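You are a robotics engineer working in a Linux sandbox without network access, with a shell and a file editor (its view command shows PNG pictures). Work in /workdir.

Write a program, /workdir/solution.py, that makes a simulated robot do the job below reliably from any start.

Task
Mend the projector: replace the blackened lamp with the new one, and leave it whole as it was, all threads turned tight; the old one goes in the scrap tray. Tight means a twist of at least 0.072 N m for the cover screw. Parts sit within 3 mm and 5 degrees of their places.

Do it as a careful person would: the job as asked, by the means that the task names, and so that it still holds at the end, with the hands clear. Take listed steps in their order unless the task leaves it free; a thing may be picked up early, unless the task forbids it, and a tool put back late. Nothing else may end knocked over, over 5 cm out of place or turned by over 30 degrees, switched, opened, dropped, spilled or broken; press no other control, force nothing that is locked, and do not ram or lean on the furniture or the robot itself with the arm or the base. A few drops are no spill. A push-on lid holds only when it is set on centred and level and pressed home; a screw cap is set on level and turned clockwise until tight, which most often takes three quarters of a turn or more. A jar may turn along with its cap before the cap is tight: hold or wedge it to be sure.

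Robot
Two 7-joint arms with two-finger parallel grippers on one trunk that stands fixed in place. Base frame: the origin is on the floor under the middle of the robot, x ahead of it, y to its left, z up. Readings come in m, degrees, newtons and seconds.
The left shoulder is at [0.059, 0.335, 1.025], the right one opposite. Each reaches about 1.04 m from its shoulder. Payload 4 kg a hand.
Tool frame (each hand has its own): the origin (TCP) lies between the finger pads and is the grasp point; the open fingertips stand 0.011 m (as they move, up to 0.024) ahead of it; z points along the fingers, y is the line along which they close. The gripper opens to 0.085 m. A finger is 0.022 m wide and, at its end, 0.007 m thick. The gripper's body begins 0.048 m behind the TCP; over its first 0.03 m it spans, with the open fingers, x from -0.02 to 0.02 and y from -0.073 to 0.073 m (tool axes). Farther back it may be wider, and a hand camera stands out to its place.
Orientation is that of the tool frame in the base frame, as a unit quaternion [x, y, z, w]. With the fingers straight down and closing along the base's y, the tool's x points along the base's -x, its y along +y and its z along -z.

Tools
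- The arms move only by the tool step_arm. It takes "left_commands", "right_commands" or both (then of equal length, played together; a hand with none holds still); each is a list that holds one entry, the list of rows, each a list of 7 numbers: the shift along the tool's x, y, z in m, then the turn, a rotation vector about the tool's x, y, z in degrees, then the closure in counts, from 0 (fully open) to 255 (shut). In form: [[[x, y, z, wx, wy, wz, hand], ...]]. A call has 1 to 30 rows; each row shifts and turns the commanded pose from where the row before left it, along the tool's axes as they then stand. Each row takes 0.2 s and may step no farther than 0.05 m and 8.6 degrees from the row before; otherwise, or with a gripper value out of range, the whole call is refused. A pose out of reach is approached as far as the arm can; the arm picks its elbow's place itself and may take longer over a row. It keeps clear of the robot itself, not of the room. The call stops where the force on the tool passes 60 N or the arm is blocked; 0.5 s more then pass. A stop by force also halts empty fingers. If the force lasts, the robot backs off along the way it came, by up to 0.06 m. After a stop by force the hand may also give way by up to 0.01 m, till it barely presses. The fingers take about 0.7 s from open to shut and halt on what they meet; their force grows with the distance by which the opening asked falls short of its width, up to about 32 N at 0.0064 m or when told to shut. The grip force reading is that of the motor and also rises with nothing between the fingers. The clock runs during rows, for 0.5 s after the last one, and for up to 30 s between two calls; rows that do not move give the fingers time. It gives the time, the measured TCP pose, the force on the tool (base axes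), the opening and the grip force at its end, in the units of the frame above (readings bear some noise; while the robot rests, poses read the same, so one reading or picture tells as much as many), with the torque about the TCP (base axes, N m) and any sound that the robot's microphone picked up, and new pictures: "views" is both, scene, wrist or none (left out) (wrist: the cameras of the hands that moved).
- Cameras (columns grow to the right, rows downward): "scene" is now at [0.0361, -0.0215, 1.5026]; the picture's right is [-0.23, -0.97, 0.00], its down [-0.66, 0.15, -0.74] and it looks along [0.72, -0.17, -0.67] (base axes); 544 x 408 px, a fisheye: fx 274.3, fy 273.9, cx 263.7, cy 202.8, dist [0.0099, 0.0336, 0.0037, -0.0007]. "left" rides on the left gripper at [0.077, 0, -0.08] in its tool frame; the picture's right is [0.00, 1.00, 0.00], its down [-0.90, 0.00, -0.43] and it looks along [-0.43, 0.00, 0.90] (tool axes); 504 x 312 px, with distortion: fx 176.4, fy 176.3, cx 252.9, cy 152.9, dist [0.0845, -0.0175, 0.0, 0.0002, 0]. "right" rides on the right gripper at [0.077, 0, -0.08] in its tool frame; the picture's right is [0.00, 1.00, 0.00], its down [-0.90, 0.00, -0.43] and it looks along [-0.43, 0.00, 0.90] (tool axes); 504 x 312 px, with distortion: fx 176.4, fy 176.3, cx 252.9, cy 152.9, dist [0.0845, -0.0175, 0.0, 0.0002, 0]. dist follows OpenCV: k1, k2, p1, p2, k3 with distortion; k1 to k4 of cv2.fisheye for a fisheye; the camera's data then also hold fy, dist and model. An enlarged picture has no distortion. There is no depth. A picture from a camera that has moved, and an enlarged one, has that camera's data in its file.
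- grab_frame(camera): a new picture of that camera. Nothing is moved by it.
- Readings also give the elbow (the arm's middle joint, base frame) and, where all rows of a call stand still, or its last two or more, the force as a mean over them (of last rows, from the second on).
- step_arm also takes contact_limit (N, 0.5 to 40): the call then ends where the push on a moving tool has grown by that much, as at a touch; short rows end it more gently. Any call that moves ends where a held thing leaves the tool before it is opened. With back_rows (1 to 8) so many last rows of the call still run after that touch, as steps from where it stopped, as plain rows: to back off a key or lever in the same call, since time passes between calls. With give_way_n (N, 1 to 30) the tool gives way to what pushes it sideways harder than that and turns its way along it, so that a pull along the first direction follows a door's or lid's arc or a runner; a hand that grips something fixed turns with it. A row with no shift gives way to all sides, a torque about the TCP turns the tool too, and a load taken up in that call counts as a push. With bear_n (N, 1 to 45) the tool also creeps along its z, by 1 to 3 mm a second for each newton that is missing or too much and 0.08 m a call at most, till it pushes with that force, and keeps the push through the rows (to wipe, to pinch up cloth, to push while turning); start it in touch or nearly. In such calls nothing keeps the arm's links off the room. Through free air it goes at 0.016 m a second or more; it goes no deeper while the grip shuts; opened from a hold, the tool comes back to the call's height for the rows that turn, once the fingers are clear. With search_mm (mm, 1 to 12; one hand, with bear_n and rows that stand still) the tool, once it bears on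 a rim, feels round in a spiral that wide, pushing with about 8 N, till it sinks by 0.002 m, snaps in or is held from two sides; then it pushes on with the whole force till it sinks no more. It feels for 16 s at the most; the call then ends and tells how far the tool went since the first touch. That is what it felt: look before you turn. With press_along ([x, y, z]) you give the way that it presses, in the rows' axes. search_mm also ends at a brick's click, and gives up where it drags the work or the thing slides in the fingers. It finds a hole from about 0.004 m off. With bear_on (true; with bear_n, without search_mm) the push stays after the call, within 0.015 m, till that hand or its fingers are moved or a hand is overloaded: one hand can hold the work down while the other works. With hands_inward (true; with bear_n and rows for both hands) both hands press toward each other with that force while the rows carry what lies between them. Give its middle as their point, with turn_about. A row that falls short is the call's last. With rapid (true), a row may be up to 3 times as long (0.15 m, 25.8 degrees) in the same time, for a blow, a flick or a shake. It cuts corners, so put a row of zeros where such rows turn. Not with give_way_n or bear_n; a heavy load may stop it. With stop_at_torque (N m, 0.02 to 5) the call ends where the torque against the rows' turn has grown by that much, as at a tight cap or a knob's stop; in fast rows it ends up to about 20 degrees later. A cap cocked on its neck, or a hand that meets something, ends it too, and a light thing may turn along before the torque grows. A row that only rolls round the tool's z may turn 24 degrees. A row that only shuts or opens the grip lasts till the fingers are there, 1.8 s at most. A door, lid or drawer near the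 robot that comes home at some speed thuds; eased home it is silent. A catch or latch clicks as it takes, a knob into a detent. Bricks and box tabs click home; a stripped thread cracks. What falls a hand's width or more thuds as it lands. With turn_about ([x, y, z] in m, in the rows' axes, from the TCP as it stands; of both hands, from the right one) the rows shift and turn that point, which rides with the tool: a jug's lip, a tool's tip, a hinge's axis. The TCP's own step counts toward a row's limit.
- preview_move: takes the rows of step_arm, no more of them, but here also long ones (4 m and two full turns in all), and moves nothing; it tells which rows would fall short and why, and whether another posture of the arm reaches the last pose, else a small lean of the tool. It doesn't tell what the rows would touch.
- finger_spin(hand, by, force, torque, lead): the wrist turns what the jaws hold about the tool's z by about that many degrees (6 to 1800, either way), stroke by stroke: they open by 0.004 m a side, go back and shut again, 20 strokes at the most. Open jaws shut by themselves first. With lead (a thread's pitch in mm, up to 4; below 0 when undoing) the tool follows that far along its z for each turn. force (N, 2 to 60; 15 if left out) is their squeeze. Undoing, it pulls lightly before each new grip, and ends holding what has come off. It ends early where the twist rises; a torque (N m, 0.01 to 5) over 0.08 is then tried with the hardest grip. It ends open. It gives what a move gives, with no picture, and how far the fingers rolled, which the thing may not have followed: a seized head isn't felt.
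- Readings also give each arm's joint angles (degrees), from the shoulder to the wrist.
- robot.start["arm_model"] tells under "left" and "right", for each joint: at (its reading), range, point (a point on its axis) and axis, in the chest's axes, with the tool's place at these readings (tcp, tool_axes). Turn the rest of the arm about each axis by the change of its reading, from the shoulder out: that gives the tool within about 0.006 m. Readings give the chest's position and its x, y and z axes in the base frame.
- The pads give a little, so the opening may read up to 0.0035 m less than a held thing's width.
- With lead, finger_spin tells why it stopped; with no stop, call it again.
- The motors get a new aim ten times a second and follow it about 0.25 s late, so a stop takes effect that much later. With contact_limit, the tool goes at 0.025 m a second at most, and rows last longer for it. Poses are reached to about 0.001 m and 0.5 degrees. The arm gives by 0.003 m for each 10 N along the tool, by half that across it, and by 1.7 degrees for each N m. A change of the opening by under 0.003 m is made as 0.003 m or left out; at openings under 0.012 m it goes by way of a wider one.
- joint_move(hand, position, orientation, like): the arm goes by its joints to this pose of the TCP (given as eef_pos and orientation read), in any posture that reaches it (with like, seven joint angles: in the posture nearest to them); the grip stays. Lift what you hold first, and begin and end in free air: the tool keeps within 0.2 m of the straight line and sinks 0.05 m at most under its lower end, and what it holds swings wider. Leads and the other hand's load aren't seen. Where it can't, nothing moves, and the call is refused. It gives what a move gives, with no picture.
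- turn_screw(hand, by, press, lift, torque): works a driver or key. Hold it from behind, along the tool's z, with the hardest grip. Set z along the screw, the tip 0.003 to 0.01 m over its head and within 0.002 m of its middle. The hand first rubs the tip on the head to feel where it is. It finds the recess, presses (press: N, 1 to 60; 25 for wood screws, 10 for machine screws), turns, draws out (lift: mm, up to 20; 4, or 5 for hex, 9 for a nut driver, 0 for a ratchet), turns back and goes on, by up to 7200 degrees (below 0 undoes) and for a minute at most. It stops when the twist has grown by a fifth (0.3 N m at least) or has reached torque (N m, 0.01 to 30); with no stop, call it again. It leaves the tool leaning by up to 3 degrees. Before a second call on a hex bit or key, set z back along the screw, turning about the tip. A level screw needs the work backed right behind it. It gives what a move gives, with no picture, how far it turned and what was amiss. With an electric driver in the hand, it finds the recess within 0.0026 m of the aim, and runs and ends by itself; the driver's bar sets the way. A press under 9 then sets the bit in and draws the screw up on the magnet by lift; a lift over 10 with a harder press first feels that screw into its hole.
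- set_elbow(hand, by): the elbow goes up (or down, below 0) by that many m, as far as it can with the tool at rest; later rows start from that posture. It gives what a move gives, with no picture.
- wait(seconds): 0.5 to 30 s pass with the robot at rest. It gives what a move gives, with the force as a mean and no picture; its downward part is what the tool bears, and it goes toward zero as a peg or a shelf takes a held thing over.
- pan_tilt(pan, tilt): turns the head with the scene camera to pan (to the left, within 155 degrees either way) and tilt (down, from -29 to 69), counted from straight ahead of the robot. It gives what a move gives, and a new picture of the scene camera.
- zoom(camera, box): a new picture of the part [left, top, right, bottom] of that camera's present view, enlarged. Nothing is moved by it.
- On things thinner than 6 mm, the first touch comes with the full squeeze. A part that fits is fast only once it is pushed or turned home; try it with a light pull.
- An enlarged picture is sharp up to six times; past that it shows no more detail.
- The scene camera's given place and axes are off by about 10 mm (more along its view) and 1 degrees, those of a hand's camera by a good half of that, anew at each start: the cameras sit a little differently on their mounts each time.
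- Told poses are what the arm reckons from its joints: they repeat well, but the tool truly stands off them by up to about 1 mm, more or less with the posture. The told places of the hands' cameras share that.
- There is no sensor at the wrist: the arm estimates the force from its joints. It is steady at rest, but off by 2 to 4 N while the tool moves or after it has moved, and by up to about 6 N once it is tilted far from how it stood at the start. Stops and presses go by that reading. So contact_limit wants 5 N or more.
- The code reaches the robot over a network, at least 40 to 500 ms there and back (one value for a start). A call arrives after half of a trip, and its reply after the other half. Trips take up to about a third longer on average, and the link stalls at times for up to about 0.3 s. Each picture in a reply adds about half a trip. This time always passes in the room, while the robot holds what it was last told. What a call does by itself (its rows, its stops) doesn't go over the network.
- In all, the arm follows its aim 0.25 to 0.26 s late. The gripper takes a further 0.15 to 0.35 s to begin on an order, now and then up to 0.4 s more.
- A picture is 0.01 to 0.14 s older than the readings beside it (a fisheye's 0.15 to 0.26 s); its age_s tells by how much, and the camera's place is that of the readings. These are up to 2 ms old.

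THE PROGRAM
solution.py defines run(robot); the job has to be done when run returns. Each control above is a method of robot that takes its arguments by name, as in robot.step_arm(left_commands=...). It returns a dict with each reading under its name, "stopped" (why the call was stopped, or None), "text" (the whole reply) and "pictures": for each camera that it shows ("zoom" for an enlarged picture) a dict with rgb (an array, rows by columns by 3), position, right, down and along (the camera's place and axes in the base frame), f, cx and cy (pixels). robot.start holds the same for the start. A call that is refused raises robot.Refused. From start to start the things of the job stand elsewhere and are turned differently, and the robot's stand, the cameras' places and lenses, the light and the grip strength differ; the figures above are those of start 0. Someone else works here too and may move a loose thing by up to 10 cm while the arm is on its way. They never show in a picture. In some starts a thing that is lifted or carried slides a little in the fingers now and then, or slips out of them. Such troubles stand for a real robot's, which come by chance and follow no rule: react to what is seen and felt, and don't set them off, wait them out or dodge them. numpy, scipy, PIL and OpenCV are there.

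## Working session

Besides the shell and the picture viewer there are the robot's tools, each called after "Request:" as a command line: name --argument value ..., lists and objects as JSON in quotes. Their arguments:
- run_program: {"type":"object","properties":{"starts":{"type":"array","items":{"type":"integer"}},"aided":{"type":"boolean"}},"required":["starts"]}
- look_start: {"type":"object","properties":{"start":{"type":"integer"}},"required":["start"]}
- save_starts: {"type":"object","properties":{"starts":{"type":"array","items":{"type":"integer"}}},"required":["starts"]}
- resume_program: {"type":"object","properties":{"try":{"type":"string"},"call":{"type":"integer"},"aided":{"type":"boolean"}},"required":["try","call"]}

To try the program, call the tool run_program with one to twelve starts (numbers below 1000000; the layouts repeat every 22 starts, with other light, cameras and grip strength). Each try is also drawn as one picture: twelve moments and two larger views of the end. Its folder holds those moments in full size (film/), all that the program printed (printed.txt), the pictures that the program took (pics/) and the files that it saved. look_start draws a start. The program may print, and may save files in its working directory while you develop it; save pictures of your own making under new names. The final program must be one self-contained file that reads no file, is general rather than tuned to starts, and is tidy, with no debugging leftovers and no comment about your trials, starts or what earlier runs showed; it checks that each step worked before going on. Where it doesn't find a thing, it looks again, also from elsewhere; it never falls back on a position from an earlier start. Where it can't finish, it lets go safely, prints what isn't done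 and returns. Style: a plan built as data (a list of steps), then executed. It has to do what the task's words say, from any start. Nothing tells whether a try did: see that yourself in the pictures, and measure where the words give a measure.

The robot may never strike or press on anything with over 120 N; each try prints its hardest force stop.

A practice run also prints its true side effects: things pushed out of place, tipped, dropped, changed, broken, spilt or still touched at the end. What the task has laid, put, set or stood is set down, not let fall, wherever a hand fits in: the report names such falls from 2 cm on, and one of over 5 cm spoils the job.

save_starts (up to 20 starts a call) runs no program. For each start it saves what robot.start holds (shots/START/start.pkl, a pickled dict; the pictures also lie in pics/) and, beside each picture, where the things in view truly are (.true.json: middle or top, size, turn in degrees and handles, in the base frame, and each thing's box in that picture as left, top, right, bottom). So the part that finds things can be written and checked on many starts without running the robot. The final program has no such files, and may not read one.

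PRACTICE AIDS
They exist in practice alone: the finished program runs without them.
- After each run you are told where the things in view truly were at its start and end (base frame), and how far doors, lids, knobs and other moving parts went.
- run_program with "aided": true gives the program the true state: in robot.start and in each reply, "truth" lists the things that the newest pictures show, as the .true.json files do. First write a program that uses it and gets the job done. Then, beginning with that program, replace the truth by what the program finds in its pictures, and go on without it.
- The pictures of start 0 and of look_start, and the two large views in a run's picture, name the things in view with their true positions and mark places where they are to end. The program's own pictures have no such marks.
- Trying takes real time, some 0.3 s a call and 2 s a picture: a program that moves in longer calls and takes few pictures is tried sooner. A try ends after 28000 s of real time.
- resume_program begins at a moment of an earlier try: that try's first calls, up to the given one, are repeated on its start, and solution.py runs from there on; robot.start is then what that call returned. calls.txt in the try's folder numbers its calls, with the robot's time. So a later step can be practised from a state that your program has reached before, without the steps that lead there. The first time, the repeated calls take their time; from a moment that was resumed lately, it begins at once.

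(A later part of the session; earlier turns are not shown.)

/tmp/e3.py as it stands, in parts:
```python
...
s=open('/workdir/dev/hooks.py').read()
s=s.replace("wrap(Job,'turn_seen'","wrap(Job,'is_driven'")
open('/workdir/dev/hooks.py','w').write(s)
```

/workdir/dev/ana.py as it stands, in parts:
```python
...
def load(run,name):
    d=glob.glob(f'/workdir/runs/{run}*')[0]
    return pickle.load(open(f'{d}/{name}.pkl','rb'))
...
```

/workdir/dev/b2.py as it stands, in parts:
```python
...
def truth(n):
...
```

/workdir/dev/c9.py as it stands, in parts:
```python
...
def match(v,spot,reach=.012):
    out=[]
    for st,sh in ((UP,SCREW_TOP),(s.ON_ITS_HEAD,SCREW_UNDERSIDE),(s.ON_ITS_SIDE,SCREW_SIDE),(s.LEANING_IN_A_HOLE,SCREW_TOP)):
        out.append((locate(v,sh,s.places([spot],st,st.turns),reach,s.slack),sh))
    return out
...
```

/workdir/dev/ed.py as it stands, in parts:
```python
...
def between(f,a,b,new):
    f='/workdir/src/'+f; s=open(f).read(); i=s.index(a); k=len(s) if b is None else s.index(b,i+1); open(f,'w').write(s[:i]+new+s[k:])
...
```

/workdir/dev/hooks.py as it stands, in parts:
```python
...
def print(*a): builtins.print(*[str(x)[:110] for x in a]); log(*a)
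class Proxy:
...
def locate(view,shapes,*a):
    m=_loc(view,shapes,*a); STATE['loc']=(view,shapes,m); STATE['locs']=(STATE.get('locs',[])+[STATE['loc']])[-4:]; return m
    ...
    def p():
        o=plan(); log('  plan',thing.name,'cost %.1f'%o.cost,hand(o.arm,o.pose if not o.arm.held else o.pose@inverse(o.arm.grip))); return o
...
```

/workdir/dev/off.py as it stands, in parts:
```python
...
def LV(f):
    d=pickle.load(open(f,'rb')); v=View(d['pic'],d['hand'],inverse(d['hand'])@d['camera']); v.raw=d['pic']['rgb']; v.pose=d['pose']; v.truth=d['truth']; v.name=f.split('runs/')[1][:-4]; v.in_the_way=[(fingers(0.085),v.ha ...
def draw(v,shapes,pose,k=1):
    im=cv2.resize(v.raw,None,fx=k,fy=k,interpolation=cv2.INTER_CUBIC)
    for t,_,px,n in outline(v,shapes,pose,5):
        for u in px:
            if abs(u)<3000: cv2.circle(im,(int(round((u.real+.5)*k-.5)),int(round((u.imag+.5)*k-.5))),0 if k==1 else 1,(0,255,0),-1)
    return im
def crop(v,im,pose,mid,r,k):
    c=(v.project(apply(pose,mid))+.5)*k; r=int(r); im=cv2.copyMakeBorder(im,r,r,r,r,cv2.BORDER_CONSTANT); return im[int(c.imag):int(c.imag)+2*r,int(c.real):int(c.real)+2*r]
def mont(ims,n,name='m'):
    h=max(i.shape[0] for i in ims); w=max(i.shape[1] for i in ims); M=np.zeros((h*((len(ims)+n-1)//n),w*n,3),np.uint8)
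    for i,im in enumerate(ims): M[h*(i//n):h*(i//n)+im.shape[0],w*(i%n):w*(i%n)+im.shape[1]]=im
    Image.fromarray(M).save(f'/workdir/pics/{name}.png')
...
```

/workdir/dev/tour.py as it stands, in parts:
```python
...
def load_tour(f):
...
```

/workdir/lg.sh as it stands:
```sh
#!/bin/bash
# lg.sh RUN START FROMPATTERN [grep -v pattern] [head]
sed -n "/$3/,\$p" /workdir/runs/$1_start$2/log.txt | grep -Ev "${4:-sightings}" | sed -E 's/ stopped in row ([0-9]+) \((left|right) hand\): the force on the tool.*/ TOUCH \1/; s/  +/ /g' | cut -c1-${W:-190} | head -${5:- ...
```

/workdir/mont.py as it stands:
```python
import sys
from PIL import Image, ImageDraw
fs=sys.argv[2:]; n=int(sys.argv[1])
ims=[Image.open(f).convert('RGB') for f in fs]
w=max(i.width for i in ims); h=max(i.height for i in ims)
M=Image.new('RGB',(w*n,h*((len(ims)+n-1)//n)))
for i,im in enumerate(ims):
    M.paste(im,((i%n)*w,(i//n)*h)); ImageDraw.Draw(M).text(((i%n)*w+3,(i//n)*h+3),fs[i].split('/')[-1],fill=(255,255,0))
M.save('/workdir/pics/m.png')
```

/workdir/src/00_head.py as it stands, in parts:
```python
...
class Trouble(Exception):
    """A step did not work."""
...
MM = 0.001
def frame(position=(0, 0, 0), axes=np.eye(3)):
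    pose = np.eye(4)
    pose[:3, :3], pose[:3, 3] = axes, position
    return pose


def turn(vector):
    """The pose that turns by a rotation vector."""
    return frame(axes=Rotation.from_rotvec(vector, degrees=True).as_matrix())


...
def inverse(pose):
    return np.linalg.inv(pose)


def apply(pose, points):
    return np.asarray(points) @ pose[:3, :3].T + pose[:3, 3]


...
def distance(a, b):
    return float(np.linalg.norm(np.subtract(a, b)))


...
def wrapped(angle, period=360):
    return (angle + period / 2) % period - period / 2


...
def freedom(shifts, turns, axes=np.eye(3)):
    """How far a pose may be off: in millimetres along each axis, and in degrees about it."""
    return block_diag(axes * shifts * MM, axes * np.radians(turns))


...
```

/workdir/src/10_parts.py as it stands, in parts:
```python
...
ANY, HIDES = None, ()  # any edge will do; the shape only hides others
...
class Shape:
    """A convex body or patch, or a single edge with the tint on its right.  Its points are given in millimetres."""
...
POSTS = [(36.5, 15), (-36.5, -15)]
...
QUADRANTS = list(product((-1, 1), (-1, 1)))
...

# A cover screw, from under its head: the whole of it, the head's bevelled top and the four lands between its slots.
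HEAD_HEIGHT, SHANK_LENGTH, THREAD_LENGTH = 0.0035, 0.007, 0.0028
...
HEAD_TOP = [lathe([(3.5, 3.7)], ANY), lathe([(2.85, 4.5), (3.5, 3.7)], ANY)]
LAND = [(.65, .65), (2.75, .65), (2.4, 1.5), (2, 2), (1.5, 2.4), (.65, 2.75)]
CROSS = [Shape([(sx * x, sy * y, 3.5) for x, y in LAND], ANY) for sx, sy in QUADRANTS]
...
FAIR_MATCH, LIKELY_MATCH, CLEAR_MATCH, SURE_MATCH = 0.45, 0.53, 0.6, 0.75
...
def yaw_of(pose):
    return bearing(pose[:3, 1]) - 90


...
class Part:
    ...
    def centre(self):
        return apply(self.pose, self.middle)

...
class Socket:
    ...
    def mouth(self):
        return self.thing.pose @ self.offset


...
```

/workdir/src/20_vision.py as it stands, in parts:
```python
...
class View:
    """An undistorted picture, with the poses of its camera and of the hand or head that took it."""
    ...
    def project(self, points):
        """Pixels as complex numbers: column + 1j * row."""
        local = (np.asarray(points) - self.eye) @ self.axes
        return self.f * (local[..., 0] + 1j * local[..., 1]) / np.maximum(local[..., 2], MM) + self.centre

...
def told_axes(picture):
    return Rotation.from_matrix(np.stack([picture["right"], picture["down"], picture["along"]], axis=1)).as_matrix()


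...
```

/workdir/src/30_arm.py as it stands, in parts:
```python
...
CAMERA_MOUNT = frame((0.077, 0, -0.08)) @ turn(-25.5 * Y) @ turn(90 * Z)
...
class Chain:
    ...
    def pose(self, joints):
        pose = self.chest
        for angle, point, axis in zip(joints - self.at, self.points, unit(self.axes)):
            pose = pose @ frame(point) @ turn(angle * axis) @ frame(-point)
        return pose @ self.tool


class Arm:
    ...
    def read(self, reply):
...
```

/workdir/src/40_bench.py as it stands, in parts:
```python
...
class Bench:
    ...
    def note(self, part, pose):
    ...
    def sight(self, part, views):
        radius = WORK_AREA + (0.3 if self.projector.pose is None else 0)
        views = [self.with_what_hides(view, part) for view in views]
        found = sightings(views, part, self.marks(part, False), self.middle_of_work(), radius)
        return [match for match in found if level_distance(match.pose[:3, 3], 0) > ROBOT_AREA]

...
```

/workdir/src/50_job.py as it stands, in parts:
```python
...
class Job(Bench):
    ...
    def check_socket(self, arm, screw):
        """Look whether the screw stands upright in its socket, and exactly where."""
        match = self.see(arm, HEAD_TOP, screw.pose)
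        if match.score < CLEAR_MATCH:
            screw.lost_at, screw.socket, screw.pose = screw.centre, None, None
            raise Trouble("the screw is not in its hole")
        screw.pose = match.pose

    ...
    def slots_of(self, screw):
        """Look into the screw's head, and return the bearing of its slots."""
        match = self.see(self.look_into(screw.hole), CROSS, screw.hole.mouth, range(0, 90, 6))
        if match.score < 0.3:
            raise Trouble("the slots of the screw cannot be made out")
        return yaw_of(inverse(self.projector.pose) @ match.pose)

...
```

```bash
cd /workdir; W=220 ./lg.sh 071 21 'STEP 2' 'zzz' 16;  W=220 ./lg.sh 071 18 'STEP 2' 'zzz' 14; W=220 ./lg.sh 071 14 'STEP 15' 'zzz' 48
```

```text
 97 c71 STEP 2 slide the projector within reach real 372
 97 c71 plan projector cost 4.0 left [0.6973 0.0781 0.8692] tilt 5 posture [ 0.699 61.993 4.978 80.872 -80.146]
 106 c75 examine left projector v019 score 0.99 [0.6973 0.0778 0.8065] d 0.24 err [-0.2 0.5 -0.7] yaw -99.2/-99.0 tilt 0.0/0
 132 c89 examine left projector v020 score 0.99 [0.6069 0.0352 0.8067] d 0.24 err [-0.4 0.8 -0.5] yaw -100.4/-100.0 tilt 0.0/0
 132 c89 TROUBLE the projector does not slide ['bring_projector_near', 'slide_projector']
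 136 c91 STEP 2 slide the projector within reach real 409
 136 c91 plan projector cost 1.4 left [0.6069 0.0352 0.8689] tilt 0 posture [ 0.643 51.533 0. 69.846 -71.722]
 139 c94 examine left projector v021 score 0.99 [0.6068 0.0352 0.8068] d 0.23 err [-0.5 0.7 -0.4] yaw -100.4/-100.0 tilt 0.0/0
 162 c108 examine left projector v022 score 0.99 [0.5965 0.0354 0.8067] d 0.24 err [ 0.2 0.8 -0.5] yaw -101.3/-101.0 tilt 0.0/0
 162 c108 STEP 3 stand the new lamp within reach real 434
 162 c108 STEP 4 break the cover screws loose real 435
 162 c108 plan projector cost 0.9 left [0.5984 0.0564 0.9509] tilt 10 posture [ 0.628 41.908 9.749 71.186 -70.235]
 166 c110 examine left projector v023 score 0.99 [0.5966 0.0346 0.8072] d 0.23 err [ 0.3 -0.1 -0. ] yaw -101.3/-101.0 tilt 0.0/0
 166 c111 slots 0 v024 score 0.81 bearing 78.7 off [-0. 0.7] true [79.0] [(-101.0, 0, 0.887, [-0.2, 1.1])]
 166 c111 DRIVEN 0 0
 166 c111 plan projector cost 1.0 left [0.5682 0.1296 0.9514] tilt 10 posture [ 0.568 32.937 9.564 62.152 -61.885]
 110 c72 STEP 2 slide the projector within reach real 216
 110 c72 plan projector cost 1.4 left [0.6026 0.0871 0.8667] tilt 0 posture [ 0.616 47.817 0. 65.317 -54.593]
 116 c76 examine left projector v019 score 0.99 [0.6018 0.0868 0.806 ] d 0.24 err [ 1.8 1.3 -1.2] yaw -79.3/-79.0 tilt 0.0/0
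 137 c90 examine left projector v020 score 0.99 [0.5903 0.0757 0.8062] d 0.24 err [ 1.5 1.4 -1. ] yaw -80.6/-81.0 tilt 0.0/0
 137 c90 TROUBLE the projector does not slide ['bring_projector_near', 'slide_projector']
 142 c92 STEP 2 slide the projector within reach real 380
 142 c92 STEP 3 stand the new lamp within reach real 380
 147 c95 spots v021 156 [(0.57, 0.59), (0.61, 0.61), (0.65, 0.61), (0.69, 0.6), (0.58, 0.55), (0.61, 0.57), (0.66, 0.57), (0.72, 0.57), (0.64, -0.22), (0.61, -0.26), (0.68, -0.23), (0.62, -0.19), (0.59, -0.15)]
 152 c97 spots v022 168 [(0.57, 0.59), (0.61, 0.61), (0.65, 0.61), (0.69, 0.6), (0.58, 0.55), (0.61, 0.57), (0.66, 0.57), (0.72, 0.57), (0.64, -0.22), (0.61, -0.26), (0.68, -0.23), (0.62, -0.19), (0.59, -0.08), (0.59, -0
 152 c97 plan new lamp cost 1.2 left [ 0.827 -0.0312 0.7683] tilt 40 posture [ 0.683 73.062 40.436 36.224 64.147]
 176 c100 examine left new lamp v023 score 0.77 [ 0.8057 -0.0318 0.7528] d 0.21 err [ 1.2 -0.2 0.8] yaw 3.3/93.0 tilt 90.0/90
 194 c110 taken new lamp w 0.0248 g 31.1 j [42.1, 67.3, 28.6, 44.4, -2.0, 38.5, -40.4]
 194 c111 grip new lamp v024 sc 0.85 moved [-1. 1.6 0.3] turn [ 0. -0.5 -1.1] w 0.0248 new err [ 0.4 0.2 -0.6] yaw 4.1/94.0 tilt 90.4/90
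 204 c116 grip new lamp v025 sc 0.82 moved [-2.9 -0.3 3.3] turn [-0.1 5.3 0.5] w 0.0248 new err [ 0.6 0.6 -2.1] yaw -90.3/4.0 tilt 84.6/88
 1070 c523 STEP 15 put the cover back real 1305
 1070 c523 plan cover cost 1.6 left [0.6226 0.4546 0.8071] tilt 0 posture [ 0.583 49.454 0. 54.649 -101.866]
 1080 c528 examine left cover v086 score 0.99 [0.6224 0.4548 0.7448] d 0.24 err [ 0.4 0.8 -0.4] yaw -89.9/-90.0 tilt 0.0/0
 1086 c531 left 10 {'contact_limit': 10} [0.6228, 0.4547, 0.8374] F [2.8, -0.4, 1.4] T 0.2 w 0.0704 g 0.1 j [-2, 48, 19, 75, -16, 60, 114] TOUCH 7
 1086 c531 TROUBLE something is in the way of the fingers at the cover ['fit_part', 'carry', 'take', 'seize']
 1094 c535 STEP 15 put the cover back real 1320
 1094 c535 plan cover cost 1.6 left [0.6224 0.4548 0.8069] tilt 0 posture [ 0.583 49.448 0. 54.608 -101.92 ]
 1097 c538 examine left cover v087 score 0.10 [0.5976 0.4646 0.745 ] d 0.24 err [15.6 54.6 -0.2] yaw -90.0/-91.0 tilt 0.0/0
 1110 c542 ELBOW [70.1, 53.3, 78.1, 108.0, -23.8, 39.4, -52.1] [34.2, 30.5, 13.0, 106.8, 46.6, 48.9, -116.6] None
 1110 c543 examine left cover v088 score 0.79 [0.5827 0.4178 0.7435] d 0.30 err [ 0.7 7.8 -1.7] yaw -90.8/-91.0 tilt 0.0/0
 1110 c544 examine left cover v089 score 0.98 [0.5825 0.4096 0.7447] d 0.30 err [ 0.5 -0.4 -0.5] yaw -90.8/-91.0 tilt 0.0/0
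 1110 c544 plan cover cost 1.6 left [0.5825 0.4096 0.8069] tilt 0 posture [ 0.537 44.373 0. 48.253 -98.88 ]
 1120 c548 examine left cover v090 score 0.98 [0.5826 0.4099 0.7446] d 0.24 err [ 0.6 -0.1 -0.6] yaw -90.8/-91.0 tilt 0.0/0
 1138 c558 taken cover w 0.0541 g 35.8 j [-25.3, 40.9, -28.7, 81.8, 20.5, 62.4, 83.9]
 1138 c559 grip cover v091 sc 0.97 moved [ 0. 0.5 -0.3] turn [0.1 0.1 0. ] w 0.0541 new err [ 0.1 -0.2 -0.1] yaw -90.9/-91.0 tilt 0.2/0
 1138 c559 plan projector cost 1.5 left [ 0.6378 -0.0261 0.8697] tilt 0 posture [ 0.699 61.729 0.142 81.646 -56.705]
 1145 c562 examine left projector v092 score 0.92 [ 0.6368 -0.0271 0.8077] d 0.27 err [-1.6 -0.6 0.5] yaw -88.7/-89.0 tilt 0.0/0
 1148 c564 grip cover v093 sc 0.98 moved [-0. 0. 0.] turn [ 0. -0. -0.] w 0.0541 new err [ 0.3 0.1 -0.7] yaw -88.6/-89.0 tilt 0.1/0
 1165 c571 left 30 {'contact_limit': 6} [0.637, -0.0266, 0.8689] F [1.9, 0.4, 0.7] T 0.19 w 0.0541 g 35.3 j [24, 63, -26, 38, 23, 82, 49] TOUCH 25
 1165 c571 touched [ 0.3 0. -0.8] left [ 0.637 -0.0266 0.8689] tilt 0 posture [ 0.698 61.676 0.138 81.462 -56.918]
 1167 c572 left 4 {'bear_n': 9.3} [0.6373, -0.0265, 0.8689] F [1.8, -0.5, 6.5] T 0.3 w 0.0541 g 35.7 j [24, 63, -26, 38, 23, 82, 49] 
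 1167 c572 home [ 0.7 -0.2 -0.8]
 1176 c577 examine left projector v094 score 0.98 [ 0.637 -0.0274 0.8077] d 0.24 err [-1.4 -0.9 0.5] yaw -88.7/-89.0 tilt 0.0/0
 1176 c578 seat cover v095 [0.99 0.98 0.42] err [-0. -0.4 0.5] yaw -88.7/-89.0 tilt 0.0/0
 1176 c578 STEP 16 put the first screw back and run it in real 1402
 1176 c578 plan pair of pegs cost 2.9 right [ 0.8058 -0.3221 0.7868] tilt 20 posture [ 0.643 60.65 0.602 40.767 -1.535]
 1190 c583 examine right pair of pegs v096 score 0.75 [ 0.8052 -0.345 0.7605] d 0.16 err [-0.5 0.7 0.5] yaw -91.3/-91.0
 1190 c584 head v097 score 0.95 off [ 0.6 -0.9 0. ] true [([0.6, 0.3, 0.3], 100.0, 0)]
 1203 c591 right 26 {'contact_limit': 6} [0.8065, -0.3232, 0.7904] F [0.1, -0.5, 3.2] T -0.1 w 0.0 g 25.3 j [2, 60, 3, 59, -3, 41, 1] TOUCH 12
 1212 c598 right 1 {} [0.8068, -0.3232, 0.7894] F [-0.6, -0.1, 4.4] T -0.06 w 0.0 g 29.3 j [2, 61, 3, 58, -3, 42, 1] stopped in row 1 (right hand): the held thing left the tool; the comma 
 1212 c598 TROUBLE the fingers did not get the screw ['run_screw_in', 'move_screw', 'take_screw']
 1221 c602 STEP 16 put the first screw back and run it in real 1434
 1221 c602 plan pair of pegs cost 2.9 right [ 0.8067 -0.3233 0.7868] tilt 20 posture [ 0.644 60.776 0.544 40.934 -1.389]
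 1224 c605 examine right pair of pegs v098 score 0.68 [ 0.8085 -0.3459 0.7605] d 0.16 err [-0.3 0.8 0.5] yaw -91.0/-91.0
 1224 c606 head v099 score 0.95 off [ 1. -2.1 0. ] true [([0.1, 0.4, 0.3], 104.0, 0)]
 1235 c611 right 26 {'contact_limit': 6} [0.8106, -0.3262, 0.7904] F [0.5, -1.3, 1.8] T -0.04 w 0.0 g 28.9 j [1, 61, 2, 57, -3, 42, 1] TOUCH 10
 1247 c619 pinched w 0.0093 g 35.3 right [ 0.8111 -0.3271 0.7995] tilt 20 posture [ 0.649 60.409 0.26 43.015 -0.254]
 1247 c619 plan projector cost 0.7 right [ 0.6529 -0.0627 0.9143] tilt 20 posture [ 0.646 49.567 20.872 69.328 82.524]
 1255 c623 examine right projector v100 score 0.98 [ 0.6375 -0.0276 0.8077] d 0.24 err [-0.8 -1.1 0.5] yaw -88.8/-89.0 tilt 0.0/0
 1255 c624 mouth v101 score 0.75 off [-0.2 0.9 0. ] true []
 1263 c628 right 19 {'contact_limit': 6} [0.6533, -0.0627, 0.9171] F [2.1, -1.2, 3.5] T 0.17 w 0.0093 g 35.6 j [4, 52, -25, 57, 1, 68, 71] TOUCH 8
 1263 c628 screw at [[-0.3, 0.2, 5.6]] tilt 0.3
 1272 c634 right 19 {'contact_limit': 6} [0.6534, -0.0604, 0.9168] F [1.2, 0.2, 5.2] T 0.01 w 0.0093 g 35.7 j [4, 52, -26, 58, 0, 67, 71] TOUCH 9
 1272 c634 screw at [[0.0, 2.6, 5.3]] tilt 0.4
 1282 c640 right 19 {'contact_limit': 6} [0.6535, -0.064, 0.9172] F [2.5, -2.5, 1.4] T -0.06 w 0.0093 g 35.5 j [4, 52, -26, 57, 1, 68, 71] TOUCH 9
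 1282 c640 screw at [[0.0, -1.1, 5.7]] tilt 0.1
 1291 c646 right 19 {'contact_limit': 6} [0.652, -0.0608, 0.917] F [2.4, -0.7, 2.4] T 0.12 w 0.0093 g 35.3 j [5, 52, -25, 57, 1, 68, 70] TOUCH 10
 1291 c646 screw at [[-1.5, 1.9, 5.5]] tilt 0.4
```

```bash
cd /workdir; sed -n '/ 1291 c646 *screw at/,$p' runs/071_start14/log.txt | cut -c1-200 | sed -E 's/  +/ /g' | head -40; grep -h -E ' spin ' runs/071_start*/log.txt | awk '{print $NF}' | sort -n | uniq -c | tr '\n' ';'; echo;  W=200 ./lg.sh 071 21 'STEP 8' 'plan proj|examine' 14; for s in 0 5 12 13 14 15 18 19 20 21; do echo $s $(grep -h 'pinched' runs/071_start$s/log.txt | awk '{print $5}') / $(grep -h 'screw at' runs/071_start$s/log.txt | sed -E 's/.*, ([-0-9.]+)\]\].*/\1/' ); done
```

```text
 1291 c646 screw at [[-1.5, 1.9, 5.5]] tilt 0.4
 1300 c652 right 19 {'contact_limit': 6} [0.6545, -0.0629, 0.9172] F [1.4, -0.3, 2.0] T -0.09 w 0.0093 g 35.8 j [4, 52, -26, 57, 1, 68, 71] stopped in row 9 (right hand): the force on the tool cha
 1300 c652 screw at [[1.0, 0.0, 5.7]] tilt 0.2
 1310 c658 right 19 {'contact_limit': 6} [0.6518, -0.0622, 0.9172] F [0.6, -1.0, 2.9] T 0.19 w 0.0093 g 35.9 j [5, 51, -26, 58, 1, 67, 71] stopped in row 9 (right hand): the force on the tool chan
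 1310 c658 screw at [[-1.4, 0.5, 5.7]] tilt 0.5
 1320 c664 right 19 {'contact_limit': 6} [0.6544, -0.0615, 0.9128] F [1.1, -1.8, 1.3] T 0.11 w 0.009 g 35.7 j [4, 52, -26, 57, 1, 67, 71] stopped in row 11 (right hand): the force on the tool chan
 1320 c664 screw at [[0.9, 1.4, 1.3]] tilt 0.2
 1327 c669 examine right projector v102 score 0.98 [ 0.6383 -0.027 0.8077] d 0.24 err [ 0.2 -0.5 0.5] yaw -88.9/-89.0 tilt 0.0/0
 1327 c670 head v103 score 0.97 off [0.1 0.5 0. ] true [([-0.1, -0.3, -0.0], -117.0, 0)]
 1327 c670 plan projector cost 0.1 right [ 0.6539 -0.0632 0.9077] tilt 0 posture [ 0.682 54.794 0. 80.782 -0. ]
 1335 c674 examine right projector v104 score 0.97 [ 0.6384 -0.027 0.8077] d 0.24 err [ 0.3 -0.5 0.5] yaw -89.0/-89.0 tilt 0.0/0
 1343 c677 right 26 {'contact_limit': 6} [0.646, -0.0435, 0.9076] F [0.4, -1.0, 4.4] T -0.18 w 0.0 g 25.4 j [25, 55, -4, 45, 4, 81, -3] stopped in row 17 (right hand): the force on the tool change
 1464 c719 right 26 {'contact_limit': 6} [0.6537, -0.0632, 0.9112] F [0.9, -0.9, 3.6] T 0.05 w 0.0 g 25.6 j [37, 57, 41, 46, -33, 86, 15] stopped in row 14 (right hand): the force on the tool chan
 1468 c722 spin 0 -1 7 height -0.5 hold True seated 4.1
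 1468 c722 plan projector cost 1.0 right [ 0.5945 -0.0926 0.943 ] tilt 10 posture [ 0.579 35.419 1.275 57.616 6.801]
 1475 c726 ELBOW [46.0, 38.9, 40.9, 78.9, -30.6, 62.6, 28.6] [35.5, 35.7, 21.4, 78.3, -16.4, 58.8, 18.5] None
 1475 c727 examine right projector v105 score 0.99 [ 0.6376 -0.0281 0.8077] d 0.23 err [-0.6 -1.6 0.5] yaw -88.8/-89.0 tilt 0.0/0
 1475 c728 head v106 score 0.96 off [0.5 1.2 0. ] true [([0.2, 0.1, -3.0], -126.0, 0)]
 1475 c728 plan projector cost 1.0 right [ 0.6035 -0.108 0.943 ] tilt 10 posture [ 0.585 36.22 4.816 59.205 26.681]
 1478 c730 examine right projector v107 score 0.99 [ 0.6376 -0.028 0.8077] d 0.23 err [-0.6 -1.5 0.5] yaw -88.8/-89.0 tilt 0.0/0
 1478 c731 slots 0 v108 score 0.86 bearing 54.2 off [0.6 1.2] true [54.0] [(-126.0, 0, 0.887, [0.7, 1.2])]
 1478 c731 plan projector cost 0.1 right [ 0.6533 -0.0642 0.9077] tilt 0 posture [ 0.681 54.61 0. 80.578 0. ]
 1484 c735 examine right projector v109 score 0.97 [ 0.6376 -0.0275 0.8077] d 0.24 err [-0.6 -1. 0.5] yaw -88.8/-89.0 tilt 0.0/0
 1493 c738 right 26 {'contact_limit': 6} [0.645, -0.0437, 0.9072] F [0.5, -1.5, 3.3] T -0.06 w 0.0 g 26.4 j [33, 54, 20, 46, -16, 81, 6] stopped in row 19 (right hand): the force on the tool chang
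 1531 c756 right 26 {'contact_limit': 6} [0.6537, -0.0635, 0.9113] F [1.5, 0.4, 4.0] T -0.03 w 0.0 g 25.5 j [38, 57, 42, 47, -34, 85, 16] stopped in row 14 (right hand): the force on the tool chan
 1536 c759 spin 0 -1 1 height 0.0 hold True seated 4.1
 1536 c759 plan projector cost 1.0 right [ 0.5938 -0.093 0.943 ] tilt 10 posture [ 0.578 35.311 1.279 57.526 6.82 ]
 1542 c763 ELBOW [46.5, 38.9, 41.9, 79.3, -31.4, 62.5, 29.4] [37.8, 35.9, 25.5, 78.9, -19.5, 58.9, 20.9] None
 1542 c764 examine right projector v110 score 0.99 [ 0.6377 -0.0279 0.8077] d 0.24 err [-0.5 -1.4 0.5] yaw -88.9/-89.0 tilt 0.0/0
 1542 c765 slots 0 v111 score 0.85 bearing 53.4 off [0.5 1.2] true [54.0] [(-126.0, 0, 0.887, [0.6, 1.0])]
 1542 c765 STEP 17 put the second screw back and run it in real 1779
 1542 c765 plan pair of pegs cost 2.8 right [ 0.8084 -0.3685 0.7868] tilt 20 posture [ 0.647 61.122 1.54 41.427 3.956]
 1551 c769 examine right pair of pegs v112 score 0.72 [ 0.8078 -0.3469 0.7605] d 0.17 err [-1. -0.2 0.5] yaw -91.1/-91.0
 1551 c770 head v113 score 0.95 off [-0.3 -0.3 0. ] true [([-0.1, 0.7, 0.3], 94.0, 0)]
 1564 c777 right 26 {'contact_limit': 6} [0.8079, -0.3689, 0.7903] F [-0.3, 0.2, 3.3] T -0.09 w 0.0 g 28.6 j [7, 62, 26, 58, -33, 45, 21] stopped in row 10 (right hand): the force on the tool chan
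 1576 c785 pinched w 0.009 g 36.0 right [ 0.8077 -0.3696 0.7985] tilt 20 posture [ 0.648 60.258 1.596 42.965 4.306]
 1576 c785 plan projector cost 0.8 right [0.6219 0.0096 0.9136] tilt 20 posture [ 0.639 48.507 20.224 65.391 75.628]
 1583 c789 examine right projector v114 score 0.87 [ 0.6375 -0.0276 0.8077] d 0.25 err [-0.6 -1.1 0.5] yaw -88.9/-89.0 tilt 0.0/0
 1583 c790 mouth v115 score 0.77 off [ 0.6 -0.6 0. ] true []
 1596 c796 right 19 {'contact_limit': 6} [0.6226, 0.0094, 0.9138] F [1.4, -1.3, 4.6] T 0.03 w 0.009 g 35.9 j [24, 48, 2, 60, -22, 66, 76] stopped in row 11 (right hand): the force on the tool chan
     18 -2.0;      6 3.8;     38 4.0;     26 4.1;      3 4.3;
 743 c421 STEP 8 undo the second screw real 1001
 763 c429 left 26 {'contact_limit': 6} [0.5933, 0.0533, 0.9135] F [-1.6, 1.1, 0.8] T -0.05 w 0.0 g 21.9 j [32, 46, 11, 62, -8, 73, 4] TOUCH 10
 770 c433 left 26 {'contact_limit': 6} [0.5891, 0.0753, 0.9115] F [-3.1, 0.9, 1.8] T 0.06 w 0.0 g 21.2 j [31, 44, 10, 66, -8, 71, 6] TOUCH 14
 795 c449 left 26 {'contact_limit': 6} [0.5896, 0.0744, 0.911] F [-2.6, 0.2, 2.9] T 0.16 w 0.0 g 21.9 j [40, 46, 30, 67, -22, 73, 15] TOUCH 13
 799 c452 spin 1 1 6 height -0.5 hold False seated -2.0
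 807 c456 left 26 {'contact_limit': 6} [0.5928, 0.0542, 0.9074] F [-3.1, -0.7, 2.6] T 0.12 w 0.0 g 16.9 j [40, 48, 29, 63, -22, 74, 13] TOUCH 18
 916 c498 left 26 {'contact_limit': 6} [0.5892, 0.0745, 0.9144] F [-2.5, -1.5, 2.1] T 0.06 w 0.0 g 16.9 j [44, 48, 39, 66, -28, 76, 19] TOUCH 11
 920 c501 spin 1 1 7 height 9.0 hold True seated -2.0
 920 c501 STEP 9 stand the second screw in its peg real 1172
 933 c507 head v068 score 0.96 off [-0. -1.5 0. ] true [([0.3, -0.0, -0.2], -133.0, 0)]
 945 c514 right 26 {'contact_limit': 6} [0.5897, 0.0734, 0.9103] F [-0.2, 0.6, 1.9] T -0.03 w 0.0137 g 0.1 j [36, 50, -21, 62, 37, 66, -77] TOUCH 14
 946 c515 table 0.7405 was 0.7407
 948 c516 pinched w 0.0092 g 27.0 right [0.5892 0.0735 0.9226] tilt 20 posture [ 0.639 47.564 19.312 63.37 -67.184]
 948 c516 plan pair of pegs cost 2.9 right [ 0.7524 -0.2466 0.7843] tilt 20 posture [ 0.66 63.251 22.153 58.985 -81.713]
0 0.0088 0.0088 0.0088 0.0088 / 2.8 3.0 3.2 3.3
5 0.0087 0.0087 0.0087 0.0087 0.0087 0.0087 / 2.6 2.5 3.6 2.1 5.9 5.9 5.7 5.9 6.0 1.7
12 0.0088 0.0092 0.0088 0.0088 / 2.4 3.2 5.4 6.0 3.9 3.6
13 0.0088 0.0088 0.0088 0.0088 / 2.8 2.9 2.1 3.1
14 0.009 0.0093 0.0093 0.009 / 2.7 2.6 5.6 5.3 5.7 5.5 5.7 5.7 1.3 3.0
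15 0.0089 0.0092 0.0089 0.0089 / 2.7 2.7 3.5 3.5
18 0.0092 0.0088 0.0088 0.0088 / 2.7 2.5 3.2 3.2
19 0.0087 0.0087 0.0087 0.0087 / 2.7 2.4 2.6 3.2
20 0.0088 0.0088 0.0088 0.0088 / 2.9 2.7 3.7 3.2
21 0.0087 0.0092 0.0087 0.0087 / 2.5 2.7 3.3 2.9
```

```bash
cd /workdir; python3 mont.py 2 runs/071_start14/v09{6,7,8,9}_*.jpg
```

```text
(no output)
```

View /workdir/pics/m.png

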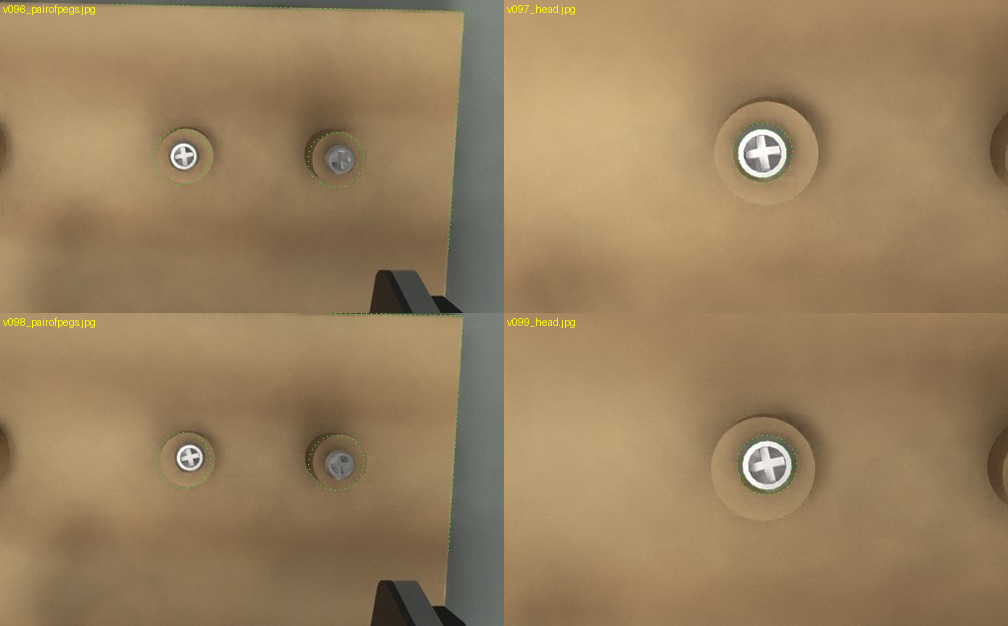

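```bash
cd /workdir; cat > /tmp/g.py <<'EOF'
exec(open('/workdir/dev/off.py').read())
import json
V=[]
for ref,png in(('071_start13/v042_projector','071_start13/pics/237_zoom'),('071_start16/v078_projector','071_start16/pics/335_zoom'),('071_start16/v105_projector','071_start16/pics/435_zoom')):
    d=pickle.load(open(f'runs/{ref}.pkl','rb')); p=json.load(open(f'runs/{png}.json')); p['rgb']=np.array(Image.open(f'runs/{png}.png'))[...,:3]
    mount=inverse(d['hand'])@d['camera']
    v=View(p,frame(d['hand'][:3,3],told_axes(p)@CAMERA_MOUNT[:3,:3].T),mount); v.raw=p['rgb']; v.name=png
    hs=[d['pose']@frame(MM*np.array([*q,76.3])) for q in POSTS]; v.mouth=min(hs,key=lambda h:abs(v.project(h[:3,3])-(252+156j)))
    t=min(d['truth']['cover screw'],key=lambda t:distance(t['centre'],v.mouth[:3,3])); v.yaw=t['yaw']; V.append(v)
fs=sorted(glob.glob('runs/071_start*/v*_slots.pkl'))[::3]+sorted(glob.glob('runs/070_start*/v*_slots.pkl'))[::4]
for f in fs:
    v=LV('/workdir/'+f); t=min(v.truth['cover screw'],key=lambda t:distance(t['centre'],v.pose[:3,3])); v.yaw=t['yaw']; v.mouth=frame(v.pose[:3,3]+[.0005,-.0005,0]); V.append(v)
def cross(g,r=2.75):
    L=[(g,g),(r,g),(2.4,1.5),(2,2),(1.5,2.4),(g,r)]
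    return [Shape([(sx*x,sy*y,3.5) for x,y in L],ANY) for sx,sy in QUADRANTS]
def slots(tint,g,a=1.2,b=2.6):
    E=[]
    for k in range(4):
        R=turn(90*k*Z)
        E+= [Shape(apply(R,[(a,g,3.5),(b,g,3.5)]),tint),Shape(apply(R,[(b,-g,3.5),(a,-g,3.5)]),tint)]
    return E
def ev(sh):
    out=[]
    for v in V:
        m=locate(v,sh,[v.mouth@turn(a*Z) for a in range(0,90,6)],.003,lambda _:freedom((1,1,0),(0,0,4)))
        out.append((m.score,wrapped(yaw_of(m.pose)-v.yaw,90),m.pose))
    return out
if __name__=='__main__':
  for name,sh in(('now',CROSS),('g.8',cross(.8)),('edges',slots(ANY,.65)),('edges.8',slots(ANY,.8))):
    o=ev(sh); s=np.array([x[0] for x in o]); e=np.array([x[1] for x in o])
    print(name,s[:3].round(2),e[:3].round(1),'rest min %.2f mean %.2f maxerr %.1f n %d'%(s[3:].min(),s[3:].mean(),abs(e[3:]).max(),len(s)))
    if name=='now': mont([crop(v,draw(v,sh,x[2],4),v.mouth,.0035*Z,130,4) for v,x in list(zip(V,o))[:10]],5)
EOF
python3 /tmp/g.py
```

```text
now [0.24 0.23 0.28] [2.5 3.6 3.8] rest min 0.30 mean 0.81 maxerr 19.4 n 60
g.8 [0.2  0.69 0.62] [ 0.2 -5.6 -9.5] rest min 0.26 mean 0.67 maxerr 9.1 n 60
edges [0.93 0.92 0.94] [-0.2  0.9 -0.1] rest min 0.76 mean 0.91 maxerr 1.6 n 60
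edges.8 [0.83 0.77 0.82] [0.7 2.8 2.1] rest min 0.66 mean 0.80 maxerr 4.4 n 60
```

View /workdir/pics/m.png

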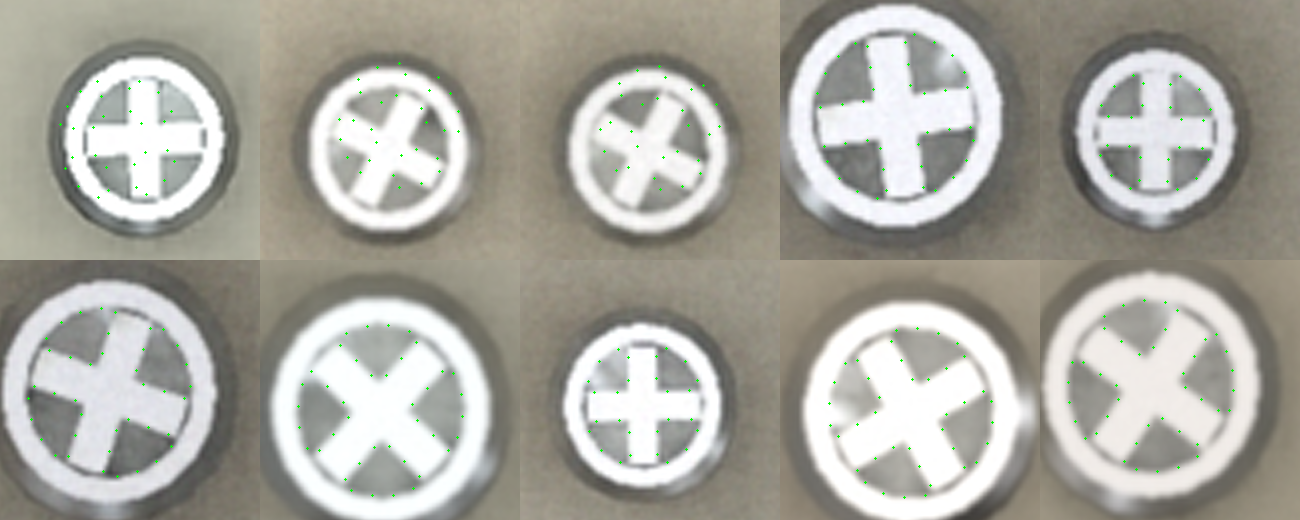

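```bash
cd /workdir; cat > /tmp/e.py <<'EOF'
import sys; sys.path.insert(0,'/workdir/dev'); from ed import *
between(P,"LAND = [","MOUTH = ","""CROSS = [Shape(apply(turn(angle * Z), [(1.2, y, 3.5), (2.6, y, 3.5)]), ANY)
         for angle in (0, 90, 180, 270) for y in (-0.65, 0.65)]
""")
sub(P,"the head's bevelled top and the four lands between its slots.","the head's bevelled top and the edges of its slots.")
sub(J,"""        if match.score < 0.3:
            raise Trouble("the slots""","""        if match.score < CLEAR_MATCH:
            raise Trouble("the slots""")
EOF
python3 /tmp/e.py; grep -n -A4 '^CROSS' src/10_parts.py
cat > /tmp/g2.py <<'EOF'
exec(open('/workdir/dev/off.py').read())
import re,collections
# all slots pictures
E=[];S=[]
for f in sorted(glob.glob('runs/07[01]_start*/v*_slots.pkl')):
    v=LV('/workdir/'+f); t=min(v.truth['cover screw'],key=lambda t:distance(t['centre'],v.pose[:3,3])); mouth=frame(v.pose[:3,3]+[-.001,-.0005,0])
    m=locate(v,CROSS,[mouth@turn(a*Z) for a in range(0,90,6)],.003,lambda _:freedom((1,1,0),(0,0,4)))
    e=wrapped(yaw_of(m.pose)-t['yaw'],90); E.append(e); S.append(m.score)
    if abs(e)>3 or m.score<.7: print(f,round(m.score,2),round(e,1))
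print(len(E),np.abs(E).max(),min(S))
EOF
python3 /tmp/g2.py; grep -h 'grip screwdriver' runs/07[01]_start*/log.txt | sed -E 's/.* sc ([0-9.]+) moved \[([^]]*)\] turn \[([^]]*)\].*/\1 \3/' | awk '{d=$3<0?-$3:$3; if($1<0.62||d>9) print}' | sort -n | head -60 | tr '\n' ';'
```

```text
125:CROSS = [Shape(apply(turn(angle * Z), [(1.2, y, 3.5), (2.6, y, 3.5)]), ANY)
126-         for angle in (0, 90, 180, 270) for y in (-0.65, 0.65)]
127-MOUTH = [lathe([(0, 2.85)], ANY)]  # of a hole for it
128-# Its flanks mirror what it rests on: all that shows of a fallen one is what faces up.
129-SCREW_TOP = [lathe([(3.2, 4.2)], FOREIGN), lathe([(3.5, 3.7)], ANY), lathe([(3.5, 2.75)], ANY)]
176 2.03301797282964 0.7622124656536058
0.44  0. -0. -0.;0.47 -0.  0.  0.;0.49  0.  0. -0.;0.51 -0.2 -0.2 -0.3;0.53  0.2 -0.5 -0.2;0.54  -0.1 -18.7   0.7;0.54  0.1 -0.7 -0.5;0.54 -0.   0.9 -0.2;0.55  0.1 -0.   0.3;0.55  0.2 -0.3  0.6;0.55  0.2 -1.  -0.3;0.55 -0.1 -0.6  0.2;0.56 -0.2 -0.1 -1.1;0.57  0.  -0.3 -0.6;0.58 -0.2 -0.1 -0.2;0.59  0.  -0.3  1.1;0.59  0.1 -0.9  0.6;0.59 -0.  -0.2 -0.2;0.60  0.2 -0.2  1.2;0.60  0.2 -0.3  0.5;0.60 -0.   0.2  0.8;0.61  0.  -0.2  0.1;0.61  0.2 -8.3  0.3;0.66  0.1 61.9 -0.2;0.85  0.  -9.2  0.1;0.86   0.2 -33.8   0.7;0.86  -0.  -16.6  -0. ;
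```

```bash
cd /workdir; cat > /tmp/mem.py <<'EOF'
import resource
def rss(): return round(resource.getrusage(resource.RUSAGE_SELF).ru_maxrss/1024)
exec(open('/workdir/dev/tour.py').read())
print('loaded',rss())
T,truth=load_tour('/workdir/runs/038_start23/tour.pkl'); print('tour',rss(),[len(t['views']) for t in T],T[0]['views'][0].rgb.shape)
job=Job(Fake); views=T[0]['views']; del T
for part in (job.projector,job.pegs,job.new_lamp,job.driver):
    vs=[View(dict(rgb=v.raw,f=v.f,cx=v.centre.real,cy=v.centre.imag),v.hand,inverse(v.hand)@v.camera) for v in views]
    t=time.time(); m=job.sight(part,vs); print(part.name,rss(),'%.1fs'%(time.time()-t),round(m[0].score,3),[len(getattr(v,'slopes',[])) for v in vs])
    if part is job.projector: job.note(part,m[0].pose)
EOF
python3 /tmp/mem.py
```

```text
loaded 87
tour 275 [5, 5, 5, 5, 5, 5, 5, 5] (313, 504, 3)
projector 276 8.1s 0.838 [0, 0, 12, 12, 18]
pair of pegs 276 1.9s 0.786 [0, 0, 0, 4, 8]
new lamp 276 1.9s 0.734 [12, 18, 6, 12, 6]
screwdriver 276 2.4s 0.908 [8, 12, 12, 12, 8]
```

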